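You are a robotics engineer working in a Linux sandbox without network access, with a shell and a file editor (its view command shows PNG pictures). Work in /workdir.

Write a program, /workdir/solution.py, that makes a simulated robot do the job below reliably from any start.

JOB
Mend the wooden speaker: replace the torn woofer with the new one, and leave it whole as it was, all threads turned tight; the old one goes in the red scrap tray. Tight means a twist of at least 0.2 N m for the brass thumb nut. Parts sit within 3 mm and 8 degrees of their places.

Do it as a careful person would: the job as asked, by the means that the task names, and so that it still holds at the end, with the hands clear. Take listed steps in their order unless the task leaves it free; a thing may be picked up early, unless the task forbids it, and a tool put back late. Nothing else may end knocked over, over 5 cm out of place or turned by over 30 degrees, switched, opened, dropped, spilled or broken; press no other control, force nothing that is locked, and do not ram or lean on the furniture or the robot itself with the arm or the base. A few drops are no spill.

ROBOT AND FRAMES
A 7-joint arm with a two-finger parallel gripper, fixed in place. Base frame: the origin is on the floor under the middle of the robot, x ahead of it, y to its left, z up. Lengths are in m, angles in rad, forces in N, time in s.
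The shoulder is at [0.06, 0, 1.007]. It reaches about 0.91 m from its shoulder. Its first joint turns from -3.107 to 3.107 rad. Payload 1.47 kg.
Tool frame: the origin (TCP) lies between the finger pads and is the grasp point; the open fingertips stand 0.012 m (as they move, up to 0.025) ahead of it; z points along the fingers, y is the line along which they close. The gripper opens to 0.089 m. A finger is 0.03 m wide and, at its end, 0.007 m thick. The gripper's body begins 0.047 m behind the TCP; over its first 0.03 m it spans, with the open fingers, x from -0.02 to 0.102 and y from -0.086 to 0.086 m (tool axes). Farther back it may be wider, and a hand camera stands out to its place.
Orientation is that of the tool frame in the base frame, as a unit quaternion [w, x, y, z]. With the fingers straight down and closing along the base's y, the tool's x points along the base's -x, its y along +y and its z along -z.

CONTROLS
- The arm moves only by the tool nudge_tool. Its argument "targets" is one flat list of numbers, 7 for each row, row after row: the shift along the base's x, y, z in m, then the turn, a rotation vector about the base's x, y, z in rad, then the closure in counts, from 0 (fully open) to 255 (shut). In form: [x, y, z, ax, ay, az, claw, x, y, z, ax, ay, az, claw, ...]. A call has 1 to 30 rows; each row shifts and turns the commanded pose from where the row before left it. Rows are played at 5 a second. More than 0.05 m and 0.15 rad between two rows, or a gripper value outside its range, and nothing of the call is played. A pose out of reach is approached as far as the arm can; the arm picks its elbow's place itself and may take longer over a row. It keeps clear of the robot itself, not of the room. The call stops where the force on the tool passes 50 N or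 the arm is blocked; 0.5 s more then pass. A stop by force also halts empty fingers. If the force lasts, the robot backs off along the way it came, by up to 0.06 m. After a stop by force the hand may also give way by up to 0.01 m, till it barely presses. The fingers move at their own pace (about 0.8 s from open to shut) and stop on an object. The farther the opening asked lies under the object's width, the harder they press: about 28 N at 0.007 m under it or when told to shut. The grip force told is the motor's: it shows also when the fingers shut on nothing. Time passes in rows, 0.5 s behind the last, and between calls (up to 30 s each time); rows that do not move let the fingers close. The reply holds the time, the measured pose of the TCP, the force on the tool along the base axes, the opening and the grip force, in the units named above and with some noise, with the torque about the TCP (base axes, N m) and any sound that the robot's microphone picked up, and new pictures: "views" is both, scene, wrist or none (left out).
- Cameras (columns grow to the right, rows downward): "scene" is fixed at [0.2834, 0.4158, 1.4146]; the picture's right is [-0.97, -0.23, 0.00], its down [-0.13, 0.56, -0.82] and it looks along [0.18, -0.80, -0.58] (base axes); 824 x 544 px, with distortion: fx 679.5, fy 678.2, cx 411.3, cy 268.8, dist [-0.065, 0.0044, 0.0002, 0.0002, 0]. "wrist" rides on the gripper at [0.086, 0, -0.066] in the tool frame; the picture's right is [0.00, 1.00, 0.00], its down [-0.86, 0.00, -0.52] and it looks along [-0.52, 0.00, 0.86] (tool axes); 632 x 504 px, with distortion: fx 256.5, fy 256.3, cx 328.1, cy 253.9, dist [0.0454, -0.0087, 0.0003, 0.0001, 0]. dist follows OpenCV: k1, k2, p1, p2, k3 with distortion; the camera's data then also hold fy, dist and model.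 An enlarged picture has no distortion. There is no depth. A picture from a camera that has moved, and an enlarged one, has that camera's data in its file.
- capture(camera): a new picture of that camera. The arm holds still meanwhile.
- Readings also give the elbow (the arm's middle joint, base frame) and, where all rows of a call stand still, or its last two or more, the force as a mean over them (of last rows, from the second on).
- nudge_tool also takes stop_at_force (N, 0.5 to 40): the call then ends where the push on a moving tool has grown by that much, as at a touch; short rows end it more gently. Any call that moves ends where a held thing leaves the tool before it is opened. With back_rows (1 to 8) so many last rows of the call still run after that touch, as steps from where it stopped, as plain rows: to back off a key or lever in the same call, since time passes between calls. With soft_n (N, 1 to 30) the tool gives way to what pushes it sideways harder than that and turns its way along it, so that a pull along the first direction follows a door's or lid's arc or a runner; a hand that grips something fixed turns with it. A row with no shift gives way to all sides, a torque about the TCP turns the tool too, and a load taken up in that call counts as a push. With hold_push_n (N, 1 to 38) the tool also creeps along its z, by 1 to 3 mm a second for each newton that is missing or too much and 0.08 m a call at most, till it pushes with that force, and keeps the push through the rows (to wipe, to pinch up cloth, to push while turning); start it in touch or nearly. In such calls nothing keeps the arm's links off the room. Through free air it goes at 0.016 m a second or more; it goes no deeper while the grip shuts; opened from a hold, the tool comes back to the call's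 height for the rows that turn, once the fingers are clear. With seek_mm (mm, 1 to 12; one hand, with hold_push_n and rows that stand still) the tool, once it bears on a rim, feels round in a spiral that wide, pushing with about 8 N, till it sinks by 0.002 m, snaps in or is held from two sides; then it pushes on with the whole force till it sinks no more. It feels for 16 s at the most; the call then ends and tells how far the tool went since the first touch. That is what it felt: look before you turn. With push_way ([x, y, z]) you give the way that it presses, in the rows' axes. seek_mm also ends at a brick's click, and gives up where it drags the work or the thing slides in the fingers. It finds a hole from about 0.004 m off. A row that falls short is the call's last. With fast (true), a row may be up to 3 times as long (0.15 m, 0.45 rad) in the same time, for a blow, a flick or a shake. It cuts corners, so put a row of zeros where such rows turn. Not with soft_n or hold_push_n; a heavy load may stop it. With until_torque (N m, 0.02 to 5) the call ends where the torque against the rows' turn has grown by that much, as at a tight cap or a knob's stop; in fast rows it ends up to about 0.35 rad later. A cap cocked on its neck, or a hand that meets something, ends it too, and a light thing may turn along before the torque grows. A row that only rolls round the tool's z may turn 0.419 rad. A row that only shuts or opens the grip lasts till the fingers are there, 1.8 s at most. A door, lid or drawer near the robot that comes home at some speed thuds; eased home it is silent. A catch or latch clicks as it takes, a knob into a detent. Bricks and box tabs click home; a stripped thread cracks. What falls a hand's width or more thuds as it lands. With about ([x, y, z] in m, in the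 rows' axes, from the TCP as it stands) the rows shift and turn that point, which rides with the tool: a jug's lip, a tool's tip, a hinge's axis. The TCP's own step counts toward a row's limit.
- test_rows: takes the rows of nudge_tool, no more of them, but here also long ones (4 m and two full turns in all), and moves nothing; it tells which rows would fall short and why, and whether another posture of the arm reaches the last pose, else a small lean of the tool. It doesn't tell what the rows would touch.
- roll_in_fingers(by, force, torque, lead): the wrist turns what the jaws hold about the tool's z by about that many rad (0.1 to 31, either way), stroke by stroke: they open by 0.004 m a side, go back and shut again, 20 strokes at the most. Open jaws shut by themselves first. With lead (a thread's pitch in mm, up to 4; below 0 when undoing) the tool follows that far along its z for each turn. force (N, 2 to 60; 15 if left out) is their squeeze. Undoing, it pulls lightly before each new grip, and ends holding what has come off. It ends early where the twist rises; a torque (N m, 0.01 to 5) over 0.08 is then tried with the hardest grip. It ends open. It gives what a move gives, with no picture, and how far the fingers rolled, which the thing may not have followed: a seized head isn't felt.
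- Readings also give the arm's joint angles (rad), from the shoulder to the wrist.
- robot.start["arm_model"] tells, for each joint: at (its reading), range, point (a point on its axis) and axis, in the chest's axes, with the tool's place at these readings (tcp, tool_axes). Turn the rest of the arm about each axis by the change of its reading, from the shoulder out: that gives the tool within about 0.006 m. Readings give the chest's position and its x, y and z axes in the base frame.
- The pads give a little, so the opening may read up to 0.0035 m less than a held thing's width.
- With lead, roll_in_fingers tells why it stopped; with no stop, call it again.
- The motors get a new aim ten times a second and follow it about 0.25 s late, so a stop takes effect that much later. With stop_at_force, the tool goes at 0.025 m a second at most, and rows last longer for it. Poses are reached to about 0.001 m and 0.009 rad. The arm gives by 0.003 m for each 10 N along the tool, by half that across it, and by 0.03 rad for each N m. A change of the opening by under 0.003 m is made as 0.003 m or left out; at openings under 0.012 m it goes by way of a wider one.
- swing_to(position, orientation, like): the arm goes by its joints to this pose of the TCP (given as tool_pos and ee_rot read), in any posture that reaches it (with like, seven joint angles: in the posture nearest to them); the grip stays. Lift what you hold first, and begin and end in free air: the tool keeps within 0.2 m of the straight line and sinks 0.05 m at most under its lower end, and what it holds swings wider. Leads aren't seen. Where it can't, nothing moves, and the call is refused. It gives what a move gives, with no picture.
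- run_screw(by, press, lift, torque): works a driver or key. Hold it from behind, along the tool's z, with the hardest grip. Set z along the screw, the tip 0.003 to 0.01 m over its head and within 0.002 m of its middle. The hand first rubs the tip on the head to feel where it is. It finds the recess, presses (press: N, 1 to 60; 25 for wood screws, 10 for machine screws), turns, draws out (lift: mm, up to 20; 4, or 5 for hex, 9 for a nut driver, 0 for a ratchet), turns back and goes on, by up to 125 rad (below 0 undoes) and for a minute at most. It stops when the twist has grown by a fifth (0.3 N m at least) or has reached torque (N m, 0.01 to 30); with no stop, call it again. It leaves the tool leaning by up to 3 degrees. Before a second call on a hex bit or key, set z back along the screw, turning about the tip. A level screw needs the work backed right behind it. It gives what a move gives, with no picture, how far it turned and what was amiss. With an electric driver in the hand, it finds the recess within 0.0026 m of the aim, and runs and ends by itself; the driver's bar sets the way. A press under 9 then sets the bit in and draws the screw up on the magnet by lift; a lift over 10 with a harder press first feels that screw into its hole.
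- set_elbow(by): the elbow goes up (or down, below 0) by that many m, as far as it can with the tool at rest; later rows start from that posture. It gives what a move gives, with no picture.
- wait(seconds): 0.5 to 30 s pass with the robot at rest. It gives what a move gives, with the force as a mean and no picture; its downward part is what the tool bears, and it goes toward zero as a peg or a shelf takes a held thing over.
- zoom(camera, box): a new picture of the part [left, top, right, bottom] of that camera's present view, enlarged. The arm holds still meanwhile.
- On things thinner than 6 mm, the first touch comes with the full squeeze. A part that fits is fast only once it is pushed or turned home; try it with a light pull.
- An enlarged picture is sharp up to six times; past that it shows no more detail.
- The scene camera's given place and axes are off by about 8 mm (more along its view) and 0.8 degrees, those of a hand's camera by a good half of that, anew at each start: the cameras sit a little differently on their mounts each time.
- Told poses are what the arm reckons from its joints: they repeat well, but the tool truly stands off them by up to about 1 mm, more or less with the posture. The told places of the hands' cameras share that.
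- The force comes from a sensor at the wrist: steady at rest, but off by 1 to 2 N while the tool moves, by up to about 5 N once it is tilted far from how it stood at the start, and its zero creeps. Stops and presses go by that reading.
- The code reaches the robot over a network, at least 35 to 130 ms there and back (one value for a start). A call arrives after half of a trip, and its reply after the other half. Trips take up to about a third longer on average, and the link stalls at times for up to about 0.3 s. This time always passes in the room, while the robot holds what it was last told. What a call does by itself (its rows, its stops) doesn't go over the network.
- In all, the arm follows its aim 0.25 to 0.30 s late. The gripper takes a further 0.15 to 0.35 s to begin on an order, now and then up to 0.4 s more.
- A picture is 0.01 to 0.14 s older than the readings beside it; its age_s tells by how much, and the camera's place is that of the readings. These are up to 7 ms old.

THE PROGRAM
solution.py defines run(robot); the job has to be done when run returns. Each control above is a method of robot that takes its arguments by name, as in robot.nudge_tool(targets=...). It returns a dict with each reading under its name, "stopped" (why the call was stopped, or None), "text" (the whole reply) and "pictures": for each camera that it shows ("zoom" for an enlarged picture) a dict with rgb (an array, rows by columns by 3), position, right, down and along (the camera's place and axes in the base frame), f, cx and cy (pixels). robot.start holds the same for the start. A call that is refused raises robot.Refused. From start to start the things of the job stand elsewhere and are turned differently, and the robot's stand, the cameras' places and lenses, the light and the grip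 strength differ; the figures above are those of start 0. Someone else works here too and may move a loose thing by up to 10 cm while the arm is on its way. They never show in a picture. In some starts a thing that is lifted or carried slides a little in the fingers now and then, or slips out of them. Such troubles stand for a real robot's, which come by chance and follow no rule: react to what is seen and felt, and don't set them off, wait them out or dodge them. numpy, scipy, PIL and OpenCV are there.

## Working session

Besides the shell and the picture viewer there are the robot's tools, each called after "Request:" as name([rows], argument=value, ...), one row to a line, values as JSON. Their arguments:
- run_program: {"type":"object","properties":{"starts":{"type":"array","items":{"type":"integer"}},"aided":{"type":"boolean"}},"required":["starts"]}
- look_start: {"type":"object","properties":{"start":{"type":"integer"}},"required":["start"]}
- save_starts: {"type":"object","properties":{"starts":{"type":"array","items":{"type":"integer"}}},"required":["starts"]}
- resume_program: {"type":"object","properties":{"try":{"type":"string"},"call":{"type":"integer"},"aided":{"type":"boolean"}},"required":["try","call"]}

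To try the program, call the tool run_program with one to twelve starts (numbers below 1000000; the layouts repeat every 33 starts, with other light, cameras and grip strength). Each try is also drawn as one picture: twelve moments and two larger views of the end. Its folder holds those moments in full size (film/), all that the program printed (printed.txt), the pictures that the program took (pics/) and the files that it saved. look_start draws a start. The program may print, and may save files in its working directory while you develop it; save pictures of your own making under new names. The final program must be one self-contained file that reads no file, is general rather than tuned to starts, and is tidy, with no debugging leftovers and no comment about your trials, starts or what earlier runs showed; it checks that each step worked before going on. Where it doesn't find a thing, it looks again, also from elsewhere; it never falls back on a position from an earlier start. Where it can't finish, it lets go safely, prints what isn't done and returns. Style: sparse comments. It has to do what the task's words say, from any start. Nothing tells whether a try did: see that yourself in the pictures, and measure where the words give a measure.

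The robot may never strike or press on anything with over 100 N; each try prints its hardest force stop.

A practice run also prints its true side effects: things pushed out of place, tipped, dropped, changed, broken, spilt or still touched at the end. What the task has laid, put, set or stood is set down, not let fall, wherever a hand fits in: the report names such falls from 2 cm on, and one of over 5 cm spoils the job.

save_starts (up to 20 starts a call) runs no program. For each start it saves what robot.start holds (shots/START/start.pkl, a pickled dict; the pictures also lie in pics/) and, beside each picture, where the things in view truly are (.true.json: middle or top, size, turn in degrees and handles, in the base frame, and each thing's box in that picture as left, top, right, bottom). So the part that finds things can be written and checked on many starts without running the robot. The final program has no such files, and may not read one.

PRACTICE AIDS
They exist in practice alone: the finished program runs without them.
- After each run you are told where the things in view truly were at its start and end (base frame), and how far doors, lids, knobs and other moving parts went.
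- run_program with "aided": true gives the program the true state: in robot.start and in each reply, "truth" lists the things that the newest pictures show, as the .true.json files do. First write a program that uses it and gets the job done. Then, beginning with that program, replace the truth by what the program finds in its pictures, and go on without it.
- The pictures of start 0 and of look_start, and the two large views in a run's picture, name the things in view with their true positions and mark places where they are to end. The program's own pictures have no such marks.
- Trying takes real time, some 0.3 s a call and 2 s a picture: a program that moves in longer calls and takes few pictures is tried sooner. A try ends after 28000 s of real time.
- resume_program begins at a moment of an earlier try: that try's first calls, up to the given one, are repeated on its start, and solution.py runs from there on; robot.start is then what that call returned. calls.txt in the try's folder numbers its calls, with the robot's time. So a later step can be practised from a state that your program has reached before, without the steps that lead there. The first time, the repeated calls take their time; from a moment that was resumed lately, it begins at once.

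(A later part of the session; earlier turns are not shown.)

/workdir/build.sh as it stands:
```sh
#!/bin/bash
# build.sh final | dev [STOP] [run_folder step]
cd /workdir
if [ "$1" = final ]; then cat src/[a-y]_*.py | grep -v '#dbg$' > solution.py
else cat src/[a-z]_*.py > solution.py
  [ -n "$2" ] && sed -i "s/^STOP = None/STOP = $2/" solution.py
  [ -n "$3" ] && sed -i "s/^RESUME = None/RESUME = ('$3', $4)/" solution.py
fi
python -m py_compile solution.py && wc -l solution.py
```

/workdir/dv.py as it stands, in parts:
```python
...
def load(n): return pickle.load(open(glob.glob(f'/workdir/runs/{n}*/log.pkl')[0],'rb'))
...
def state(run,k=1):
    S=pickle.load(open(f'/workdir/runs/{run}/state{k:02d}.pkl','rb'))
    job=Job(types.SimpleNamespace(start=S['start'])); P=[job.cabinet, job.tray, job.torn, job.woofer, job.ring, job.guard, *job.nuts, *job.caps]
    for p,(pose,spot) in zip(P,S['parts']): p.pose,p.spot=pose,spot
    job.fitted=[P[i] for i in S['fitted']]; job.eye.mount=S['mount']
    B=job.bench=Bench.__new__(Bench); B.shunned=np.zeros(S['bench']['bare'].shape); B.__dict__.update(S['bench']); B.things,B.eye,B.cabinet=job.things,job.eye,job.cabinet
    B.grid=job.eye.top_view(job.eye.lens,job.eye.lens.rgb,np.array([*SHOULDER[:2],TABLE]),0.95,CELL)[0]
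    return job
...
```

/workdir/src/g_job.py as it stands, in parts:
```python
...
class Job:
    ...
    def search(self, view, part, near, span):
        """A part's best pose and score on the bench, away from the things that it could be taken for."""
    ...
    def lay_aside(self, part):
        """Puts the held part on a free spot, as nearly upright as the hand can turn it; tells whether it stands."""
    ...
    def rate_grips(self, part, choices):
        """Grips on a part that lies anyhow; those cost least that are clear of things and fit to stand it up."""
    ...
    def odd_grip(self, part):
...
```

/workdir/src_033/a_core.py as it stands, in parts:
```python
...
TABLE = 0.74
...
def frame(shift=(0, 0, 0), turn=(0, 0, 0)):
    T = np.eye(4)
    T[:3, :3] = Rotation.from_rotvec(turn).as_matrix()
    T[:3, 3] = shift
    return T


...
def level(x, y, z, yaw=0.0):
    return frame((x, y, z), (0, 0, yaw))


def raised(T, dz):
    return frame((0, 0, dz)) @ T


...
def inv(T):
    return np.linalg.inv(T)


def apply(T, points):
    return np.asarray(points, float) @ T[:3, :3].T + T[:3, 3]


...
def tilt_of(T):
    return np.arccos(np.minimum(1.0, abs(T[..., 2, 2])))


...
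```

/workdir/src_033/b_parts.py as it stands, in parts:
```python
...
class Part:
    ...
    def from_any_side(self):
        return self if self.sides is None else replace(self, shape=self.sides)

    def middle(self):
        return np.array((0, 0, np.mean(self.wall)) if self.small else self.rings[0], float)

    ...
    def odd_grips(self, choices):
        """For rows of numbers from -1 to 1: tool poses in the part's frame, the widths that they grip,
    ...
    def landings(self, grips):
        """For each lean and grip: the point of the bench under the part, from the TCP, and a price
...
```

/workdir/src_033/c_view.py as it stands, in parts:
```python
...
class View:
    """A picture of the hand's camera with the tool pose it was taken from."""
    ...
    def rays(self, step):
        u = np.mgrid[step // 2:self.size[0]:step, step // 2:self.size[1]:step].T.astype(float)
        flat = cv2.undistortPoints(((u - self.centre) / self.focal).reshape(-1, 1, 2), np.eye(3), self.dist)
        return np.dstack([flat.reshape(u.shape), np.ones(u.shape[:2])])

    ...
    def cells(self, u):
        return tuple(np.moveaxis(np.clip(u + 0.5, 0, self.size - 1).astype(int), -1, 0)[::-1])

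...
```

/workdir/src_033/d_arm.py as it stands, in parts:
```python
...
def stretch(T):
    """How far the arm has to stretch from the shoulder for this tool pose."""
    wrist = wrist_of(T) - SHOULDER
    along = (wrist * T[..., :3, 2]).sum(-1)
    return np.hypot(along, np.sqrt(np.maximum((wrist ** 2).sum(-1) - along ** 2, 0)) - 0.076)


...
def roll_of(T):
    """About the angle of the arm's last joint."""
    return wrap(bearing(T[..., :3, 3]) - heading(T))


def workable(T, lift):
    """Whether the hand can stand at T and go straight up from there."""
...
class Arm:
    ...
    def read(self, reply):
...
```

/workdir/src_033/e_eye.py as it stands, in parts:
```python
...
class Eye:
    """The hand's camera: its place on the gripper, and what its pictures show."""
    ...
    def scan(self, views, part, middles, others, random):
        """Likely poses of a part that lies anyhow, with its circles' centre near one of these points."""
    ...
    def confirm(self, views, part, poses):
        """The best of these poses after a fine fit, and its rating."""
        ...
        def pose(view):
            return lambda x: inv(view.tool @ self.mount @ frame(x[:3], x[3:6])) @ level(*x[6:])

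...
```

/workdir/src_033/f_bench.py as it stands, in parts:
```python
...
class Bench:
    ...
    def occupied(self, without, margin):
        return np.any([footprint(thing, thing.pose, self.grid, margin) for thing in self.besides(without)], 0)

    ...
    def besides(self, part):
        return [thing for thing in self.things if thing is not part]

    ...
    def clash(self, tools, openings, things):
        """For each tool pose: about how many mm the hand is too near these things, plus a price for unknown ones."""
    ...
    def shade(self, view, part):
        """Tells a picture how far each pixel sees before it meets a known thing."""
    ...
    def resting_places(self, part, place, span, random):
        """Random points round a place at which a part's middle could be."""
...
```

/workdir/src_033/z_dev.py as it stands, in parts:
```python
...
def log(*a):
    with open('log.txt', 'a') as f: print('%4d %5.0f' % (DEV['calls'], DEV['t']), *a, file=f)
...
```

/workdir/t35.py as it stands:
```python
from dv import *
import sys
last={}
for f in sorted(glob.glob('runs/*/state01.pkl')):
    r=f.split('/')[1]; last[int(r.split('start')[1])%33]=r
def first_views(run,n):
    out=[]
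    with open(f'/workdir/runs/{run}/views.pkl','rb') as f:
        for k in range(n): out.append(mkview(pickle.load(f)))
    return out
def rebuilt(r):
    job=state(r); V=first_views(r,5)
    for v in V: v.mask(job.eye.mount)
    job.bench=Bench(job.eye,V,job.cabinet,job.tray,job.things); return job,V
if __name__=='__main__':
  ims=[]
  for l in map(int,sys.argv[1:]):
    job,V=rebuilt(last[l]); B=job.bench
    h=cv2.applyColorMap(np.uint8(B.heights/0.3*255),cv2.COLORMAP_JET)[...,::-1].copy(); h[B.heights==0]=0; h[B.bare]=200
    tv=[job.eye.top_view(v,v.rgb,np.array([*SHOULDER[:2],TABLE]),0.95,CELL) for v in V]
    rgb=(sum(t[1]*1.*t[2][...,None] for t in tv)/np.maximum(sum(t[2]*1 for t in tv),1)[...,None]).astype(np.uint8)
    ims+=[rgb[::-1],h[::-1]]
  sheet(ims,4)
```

```bash
cd /workdir && grep -h -B24 "does not come tight" runs/032_start70/log.txt | head -13 | cut -c1-250; python - <<'EOF'
import re,glob,collections
import numpy as np
R=[]
for f in sorted(glob.glob('/workdir/runs/03[0-4]_start*/log.txt')):
    L=open(f).read().split('\n'); j0=None
    for l in L:
        if ' grasp thumb' in l: j0=float(re.search(r'j7 (\S+)',l)[1])
        m=re.search(r' tighten \[(.*?)\].*j7 (\S+) fingers rolled: (\S+) \| strokes: (\d+) \| (.*)',l)
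        if m: R.append((f.split('/')[3],j0,float(m[2]),float(m[3]),int(m[4]),m[5][:60],np.hypot(float(m[1].split()[0])-60,float(m[1].split()[1]))))
print(len(R),collections.Counter(r[5] for r in R))
A=np.array([r[1:5] for r in R]); print(np.percentile(A,[0,5,25,50,75,95,100],axis=0).round(2))
for r in R:
    if r[6]<380 or abs(r[2])>2.3: print(*r)
EOF
```

```text
 676  1532    settled 1.0 [-0.13 0.36 -0.20 mm | -0.0 0.0 0.4 deg]
 677  1534    settled 1.0 [-0.13 0.08 0.40 mm | -0.0 -0.1 -0.3 deg]
 678  1536 grasp thumb nut [-0.20 -0.13 0.10 mm | -0.0 -0.1 -0.3 deg] 0.0 w0.0256 F[0.  0.3 0.1] T[ 0.07 -0.07  0.01] j7 1.30 
 679  1572    ! roll_in_fingers the twist at the wrist rose to the torque asked for
 679  1572 tighten [464.6 208.5 865.3] w0.0384 F[-0.5 -0.2  0.1] T[ 0.05 -0.06  0.  ] j7 -0.54 fingers rolled: 5.306 | strokes: 4 | stopped: the twist at the wrist rose to the torque asked for
 682  1575 inspect thumb nut [-0.04 -0.12 -0.19 mm | 0.0 -0.0 0.0 deg] 0.92 0.2 true-est [1.46 0.49 0.19] yaw -116.8 tilt 0
 682  1575 == step 14 tighten thumb nut
 684  1580    settled 1.0 [-0.13 -0.32 -0.60 mm | -0.0 -0.1 -0.1 deg]
 685  1580 last look thumb nut [-0.82 -0.38 -0.41 mm | 0.0 -0.0 0.0 deg] 0.62 true-est [1.08 0.4  0.41] yaw 72.2 tilt 0
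 685  1580    settled 1.0 [-0.13 -0.32 -0.60 mm | -0.0 -0.1 -0.1 deg]
 688  1585    settled 0.6 [-0.27 -0.03 0.10 mm | 0.3 -0.2 -0.1 deg]
 689  1586 grasp thumb nut [-0.27 0.11 0.20 mm | 0.0 0.0 -0.0 deg] 0.0 w0.0252 F[-2.3 -2.1  0.8] T[ 0.07  0.01 -0.05] j7 0.97 
 690  1634    ! roll_in_fingers the arm has no room for the strokes
102 Counter({'stopped: the twist at the wrist rose to the torque asked for': 99, 'stopped: the arm has no room for the strokes': 3})
[[-1.000e-02 -9.800e-01  0.000e+00  2.000e+00]
 [ 2.800e-01 -5.600e-01  2.000e-02  2.000e+00]
 [ 6.500e-01  1.500e-01  3.500e-01  2.000e+00]
 [ 8.400e-01  5.800e-01  2.730e+00  4.000e+00]
 [ 1.070e+00  1.140e+00  4.140e+00  4.000e+00]
 [ 1.750e+00  1.790e+00  5.800e+00  6.950e+00]
 [ 1.920e+00  3.070e+00  1.103e+01  9.000e+00]]
032_start63 1.1 -0.11 5.812 5 stopped: the twist at the wrist rose to the torque asked for 327.6449297639138
032_start63 1.18 1.49 0.279 2 stopped: the twist at the wrist rose to the torque asked for 327.2166407748848
032_start70 0.95 0.12 3.176 4 stopped: the twist at the wrist rose to the torque asked for 325.9046026063456
032_start70 0.97 3.06 1.658 9 stopped: the arm has no room for the strokes 325.67508348045294
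032_start70 0.97 3.06 0.0 3 stopped: the arm has no room for the strokes 325.58097303128756
032_start70 0.97 3.07 0.0 3 stopped: the arm has no room for the strokes 325.54717016125323
032_start70 1.01 1.13 0.017 2 stopped: the twist at the wrist rose to the torque asked for 325.46048915344545
032_start84 0.37 2.66 3.997 9 stopped: the twist at the wrist rose to the torque asked for 658.4407338553714
034_start136 1.07 0.89 3.979 4 stopped: the twist at the wrist rose to the torque asked for 326.99299686690534
034_start136 1.0 1.37 0.349 2 stopped: the twist at the wrist rose to the torque asked for 326.691169149091
```

```bash
cd /workdir && sed -n '405,440p' runs/033_start136/calls.txt | awk '{printf "%s:%s:%s ", $1,$2,substr($4,1,5)}'; echo; python - <<'EOF'
import cv2,glob,numpy as np,json
C=[l.split() for l in open('/workdir/runs/033_start140/calls.txt')]
T={int(c[0]):float(c[1]) for c in C}
F=sorted(glob.glob('/workdir/runs/033_start140/pics/*.png'),key=lambda f:int(f.split('/')[-1].split('_')[0]))
F=[f for f in F if 1180<T.get(int(f.split('/')[-1].split('_')[0]),0)<2200]
print(len(F))
ims=[]
for f in F[:48]:
    i=cv2.resize(cv2.imread(f),(200,160),interpolation=cv2.INTER_AREA); n=int(f.split('/')[-1].split('_')[0])
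    cv2.putText(i,'%d %.0f'%(n,T[n]),(3,14),0,.45,(0,255,255),1); ims.append(i)
while len(ims)%8: ims.append(0*ims[0])
cv2.imwrite('/workdir/m.png',np.vstack([np.hstack(ims[k:k+8]) for k in range(0,len(ims),8)]))
EOF
```

```text
405:784.7:nudge 406:786.2:nudge 407:787.0:nudge 408:788.5:nudge 409:789.3:nudge 410:790.6:nudge 411:792.0:nudge 412:792.1:zoom 413:799.0:nudge 414:799.8:nudge 415:799.9:zoom 416:802.3:nudge 417:803.6:nudge 418:832.9:roll_ 419:833.8:nudge 420:834.6:nudge 421:835.4:nudge 422:836.3:nudge 423:837.1:nudge 424:839.4:nudge 425:840.2:nudge 426:863.0:roll_ 427:863.8:nudge 428:864.7:nudge 429:865.5:nudge 430:866.4:nudge 431:867.2:nudge 432:869.5:nudge 433:870.3:nudge 434:893.7:roll_ 435:894.5:nudge 436:895.4:nudge 437:896.2:nudge 438:897.1:nudge 439:897.9:nudge 440:900.1:nudge 
83
```

View /workdir/m.png

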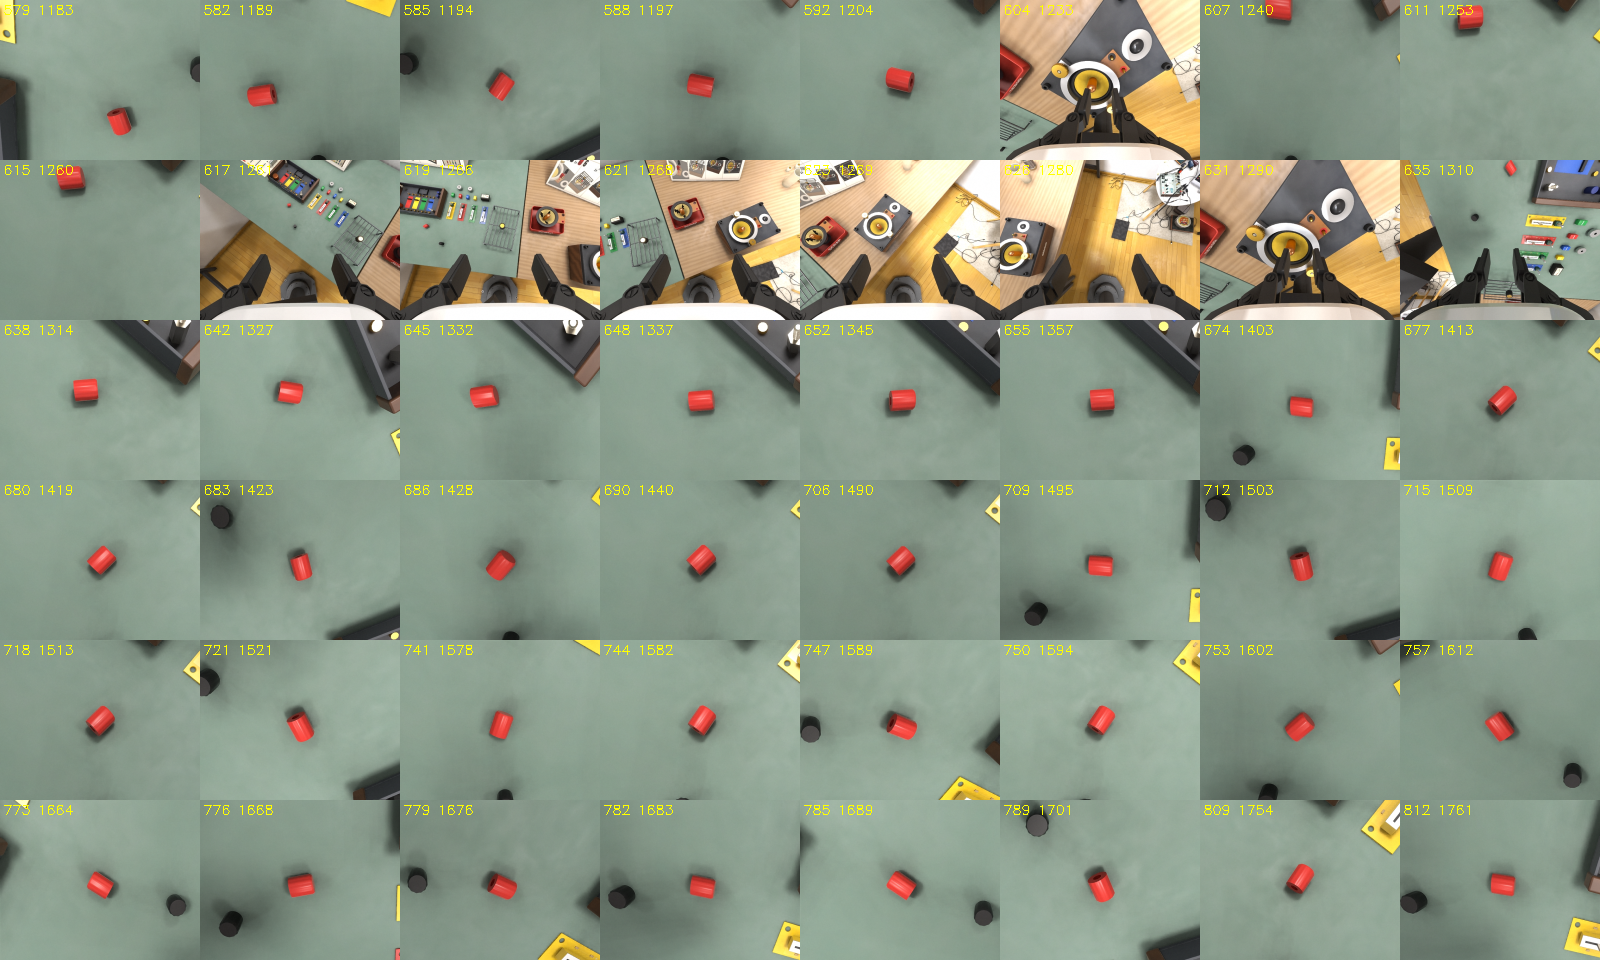

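```bash
cd /workdir && cat > t42.py <<'EOF'
from t37 import *
import json
def rec(run,n,job):
    P=json.load(open(glob.glob(f'/workdir/runs/{run}/pics/{n:03d}_*.json')[0])); P['rgb']=cv2.imread(glob.glob(f'/workdir/runs/{run}/pics/{n:03d}_*.png')[0])[...,::-1]
    C=frame(P['position']); C[:3,:3]=Rotation.from_matrix(np.stack([P['right'],P['down'],P['along']],1)).as_matrix()
    return View(P,C@inv(raw),.03,job.eye.mount)
def sim(job,part,T,tag=''):
    part.pose=T; tool,w,o=job.odd_grip(part)
    job.arm.tool=raised(tool,.03); job.held=part; job.hold=inv(tool)@T; job.width=w
    got=[]; job.set_down=lambda spot,grip: got.append((spot,grip))
    stands=job.lay_aside(part)
    spot,grip=got[0]; grip=inv(job.hold) if grip is None else grip; P=spot@grip@job.hold
    print(tag,'pick tilt %.2f w %.3f roll %.2f'%(tilt_of(tool),w,roll_of(tool)),np.round(apply(job.hold,part.middle())*1000,1),'land %.1f'%part.landings(inv(job.hold)[None])[1].min(),'| put lean %.2f roll %.2f askew %.2f fall %.1f'%(tilt_of(grip),roll_of(spot@grip),np.arccos(min(P[2,2],1)),(apply(P,part.sides[:,:3])[:,2].min()-TABLE)*1000),stands,spot[:2,3],flush=True)
    job.held=None
    return P
if __name__=='__main__':
    job=state('034_start140',15); part=job.caps[0]
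    raw=Eye(job.arm).mount
    for calls in ((680,683,686,690),(715,718,721),(750,753,757),(782,785,789)):
        V=[job.bench.shade(rec('033_start140',n,job),part) for n in calls]
        C=V[0].tool@job.eye.mount; r=C[:3,:3]@V[0].rays(4)[63,79]; place=C[:3,3]+r*(TABLE+.008-C[2,3])/r[2]
        mid=job.bench.resting_places(part,place,.03,job.random)
        T,s=job.eye.confirm(V,part.from_any_side(),job.eye.scan(V,part.from_any_side(),mid,job.bench.besides(part),job.random))
        print(calls,T[:3,3],T[:3,2],round(s,2))
        a=T[:3,2]; sim(job,part,level(*T[:3,3],np.arctan2(a[1],a[0]))@frame(turn=(0,np.arccos(a[2]),0)))
EOF
python t42.py
```

```text
(680, 683, 686, 690) [0.1079 0.6724 0.7479] [0.7603 0.6495 0.0131] 0.33
 pick tilt 0.01 w 0.020 roll -0.78 [-10.   -1.   20.6] land 6.7 | put lean 0.00 roll 2.27 askew 1.57 fall 0.0 False [0.165 0.64 ]
(715, 718, 721) [0.1242 0.6864 0.7562] [-0.7116 -0.6563 -0.2509] 0.31
 pick tilt 0.26 w 0.020 roll 2.33 [10.3 -1.  20.3] land 6.7 | put lean 0.00 roll -2.64 askew 1.57 fall -0.1 False [0.18 0.63]
(750, 753, 757) [0.1175 0.6688 0.7589] [ 0.6811  0.6942 -0.2328] 0.1
 pick tilt 0.24 w 0.020 roll -0.91 [ 8.4 -1.  20.2] land 6.7 | put lean 0.00 roll -0.87 askew 1.57 fall 0.0 False [0.165 0.635]
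(782, 785, 789) [0.1217 0.6615 0.7579] [0.6343 0.7725 0.0311] 0.2
 pick tilt 0.05 w 0.020 roll -0.98 [-6.3 -1.  17.1] land 6.7 | put lean 0.00 roll -1.05 askew 1.57 fall 0.0 False [0.175 0.625]
```

```bash
cd /workdir && cat > t43.py <<'EOF'
from t42 import *
job=state('034_start140',15); part=job.caps[0]
print([ (p.name,p.pose[:2,3].round(3)) for p in job.things if p not in job.fitted])
part.pose=T=level(.1079,.6724,.748,np.arctan2(.6495,.7603))@frame(turn=(0,np.pi/2,0))
ch=np.random.default_rng(0).uniform(-1,1,(60000,7)); ch[:,5]=0
c,tools,w,o=job.rate_grips(part,ch); g,_,b=part.odd_grips(ch[:,:6]); land=part.landings(g)[1].min(0)
B=job.bench
for name,m in (('all',c<1e9),('land<3',land<3)):
  for k in np.flatnonzero(m)[np.argsort(c[m])[:3]]:
    print(name,'cost %.1f land %.1f tilt %.2f roll %.2f bite %.1f'%(c[k],land[k],tilt_of(tools[k]),roll_of(tools[k]),b[k]*1000),B.clash(tools[[k]],o[k],job.things),B.clash(tools[[k]],w[k],B.besides(part)))
m=(land<3)&(tools[:,2,2]<-.4); print(m.sum(),workable(tools[m],.04).sum(),np.percentile(roll_of(tools[m]),[0,25,50,75,100]),np.percentile(stretch(tools[m]),[0,50,100]))
im=np.dstack([np.uint8(np.clip(B.heights*1000,0,255)),np.uint8(B.bare*120),np.uint8(B.occupied(part,0)*255)]); i,j=B.cells(T[:3,3]); im[i-1:i+2,j-1:j+2]=255
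cv2.imwrite('m.png',cv2.resize(im[::-1,:,::-1][0:260,100:380],None,fx=3,fy=3,interpolation=cv2.INTER_NEAREST))
EOF
python t43.py
```

```text
[('cabinet', array([0.674, 0.044])), ('scrap tray', array([0.64 , 0.364])), ('torn woofer', array([0.628, 0.376])), ('red cap', array([0.705, 0.235])), ('black cap', array([0.125, 0.67 ])), ('wire guard', array([0.415, 0.475]))]
all cost 24.7 land 6.2 tilt 0.21 roll -2.33 bite 1.3 [2.9338] [2.4706]
all cost 26.7 land 7.1 tilt 0.32 roll -2.35 bite 7.2 [4.565] [4.6572]
all cost 26.7 land 6.8 tilt 0.07 roll -2.36 bite 7.6 [5.4638] [4.0148]
land<3 cost 29.8 land 2.2 tilt 0.11 roll 0.77 bite 8.4 [6.9058] [6.4926]
land<3 cost 32.4 land 2.3 tilt 0.10 roll 0.78 bite 9.6 [8.0735] [6.7287]
land<3 cost 33.1 land 2.3 tilt 0.27 roll 0.77 bite 4.1 [7.3006] [6.5058]
2481 263 [-2.3923  0.7527  0.764   0.7722  0.8019] [0.4964 0.7736 0.9003]
```

View /workdir/m.png

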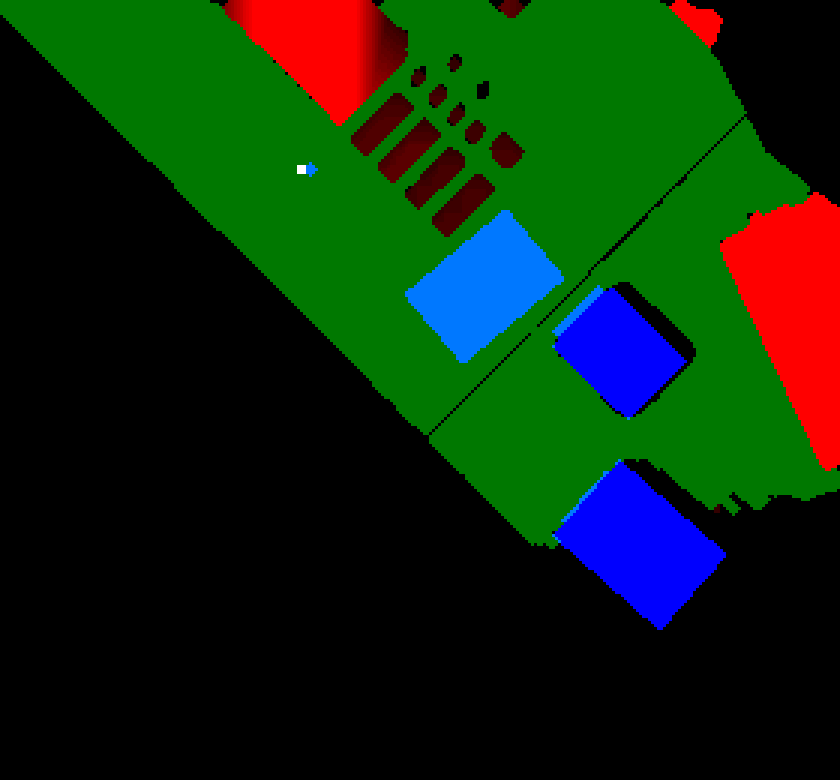

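```bash
cd /workdir && cat > t43.py <<'EOF'
from t42 import *
import t42
job=state('034_start140',15); part=job.caps[0]; t42.raw=Eye(job.arm).mount
job.eye.mount=t42.raw
def ground(n,u,z):
    v=rec('033_start140',n,job); C=v.tool@job.eye.mount; r=C[:3,:3]@np.array([*(np.array(u)*3.16-v.centre)/v.focal,1]); return C[:3,3]+r*(z-C[2,3])/r[2]
print(ground(674,(43,134),.755),ground(709,(36,133),.755),ground(782,(22,97),.755))
job.caps[1].pose=level(*ground(674,(43,134),.755)[:2],TABLE)
for n in (677,690,721,757,789): print(n,ground(n,(101,83),.748))
B=job.bench
for xy in ((.1079,.6724),(.12,.675)):
  part.pose=T=level(*xy,.748,np.arctan2(.6495,.7603))@frame(turn=(0,np.pi/2,0))
  ch=np.random.default_rng(0).uniform(-1,1,(60000,7)); ch[:,5]=0
  c,tools,w,o=job.rate_grips(part,ch); g,_,b=part.odd_grips(ch[:,:6]); land=part.landings(g)[1].min(0)
  for name,m in (('all',c<1e9),('land<3',land<3)):
    for k in np.flatnonzero(m)[np.argsort(c[m])[:2]]:
      print(name,'cost %.1f land %.1f tilt %.2f roll %.2f bite %.1f'%(c[k],land[k],tilt_of(tools[k]),roll_of(tools[k]),b[k]*1000),B.clash(tools[[k]],o[k],job.things),B.clash(tools[[k]],w[k],B.besides(part)))
  sim(job,part,T)
EOF
python t43.py
```

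```text
[0.098  0.6076 0.755 ] [0.0976 0.609  0.755 ] [0.0993 0.606  0.755 ]
677 [0.1077 0.6829 0.748 ]
690 [0.1092 0.6821 0.748 ]
721 [0.1125 0.6741 0.748 ]
757 [0.1296 0.6799 0.748 ]
789 [0.1249 0.6616 0.748 ]
all cost 9.5 land 6.1 tilt 0.09 roll -2.37 bite 5.2 [0.3287] [0.3197]
all cost 9.6 land 6.1 tilt 0.05 roll -2.35 bite 4.9 [0.2921] [0.2636]
land<3 cost 15.7 land 2.2 tilt 0.04 roll 0.77 bite 3.1 [2.3618] [2.2803]
land<3 cost 15.7 land 2.0 tilt 0.07 roll 0.77 bite 2.9 [2.2878] [2.2858]
 pick tilt 0.00 w 0.020 roll -0.79 [ 3.7 -1.  20.4] land 6.7 | put lean 0.00 roll -0.78 askew 1.57 fall 0.0 False [0.115 0.685]
all cost 9.5 land 6.1 tilt 0.09 roll -2.38 bite 5.2 [0.3287] [0.3197]
all cost 9.6 land 6.1 tilt 0.05 roll -2.37 bite 4.9 [0.2921] [0.2636]
land<3 cost 16.0 land 2.2 tilt 0.04 roll 0.76 bite 3.1 [2.4339] [2.3524]
land<3 cost 16.2 land 2.0 tilt 0.07 roll 0.75 bite 2.9 [2.408] [2.406]
 pick tilt 0.00 w 0.020 roll -0.80 [-7.1 -1.  20.4] land 6.7 | put lean 0.00 roll -0.78 askew 1.57 fall 0.0 False [0.12 0.68]
```

```bash
cd /workdir && ./build.sh final && python lint.py && cmp solution.py final_033.py && echo same && wc -l src/* solution.py && ls | head -100
```

```text
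1913 solution.py
0 triple blanks
same
   159 src/a_core.py
   177 src/b_parts.py
   179 src/c_view.py
   171 src/d_arm.py
   232 src/e_eye.py
   229 src/f_bench.py
   797 src/g_job.py
   103 src/z_dev.py
  1913 solution.py
  3960 total
__pycache__
a.txt
all.txt
b.txt
base.py
bm.py
body.py
br.py
build.sh
bv.py
cal1.pkl
dd.py
ds
ds.py
dv.py
ed.py
ex_a.pkl
ex_b.pkl
final_033.py
found.pkl
geo.py
lay.py
lg.sh
lint.py
m.png
m0.png
m17.png
m2.png
m_scene.png
mk24.py
mont.py
o1.txt
o2.txt
p1.py
p2.py
pics
rl.sh
rows.pkl
runs
shots
show.py
solution.py
src
src_017
src_019
src_020
src_024
src_025b
src_029
src_030
src_031
src_033
start0
t1.py
t10.py
t11.py
t12.py
t13.py
t14.py
t15.py
t16.py
t17.py
t18.py
t19.py
t2.py
t20.py
t21.py
t22.py
t23.py
t24.py
t25.py
t26.py
t27.py
t28.py
t29.py
t3.py
t30.py
t31.py
t32.py
t33.py
t34.py
t35.py
t36.py
t37.py
t38.py
t4.py
t40.py
t41.py
t42.py
t43.py
t5.py
t6.py
t7.py
t8.py
t9.py
vis.py
x4.pkl
x_drop.py
x_flip.py
```

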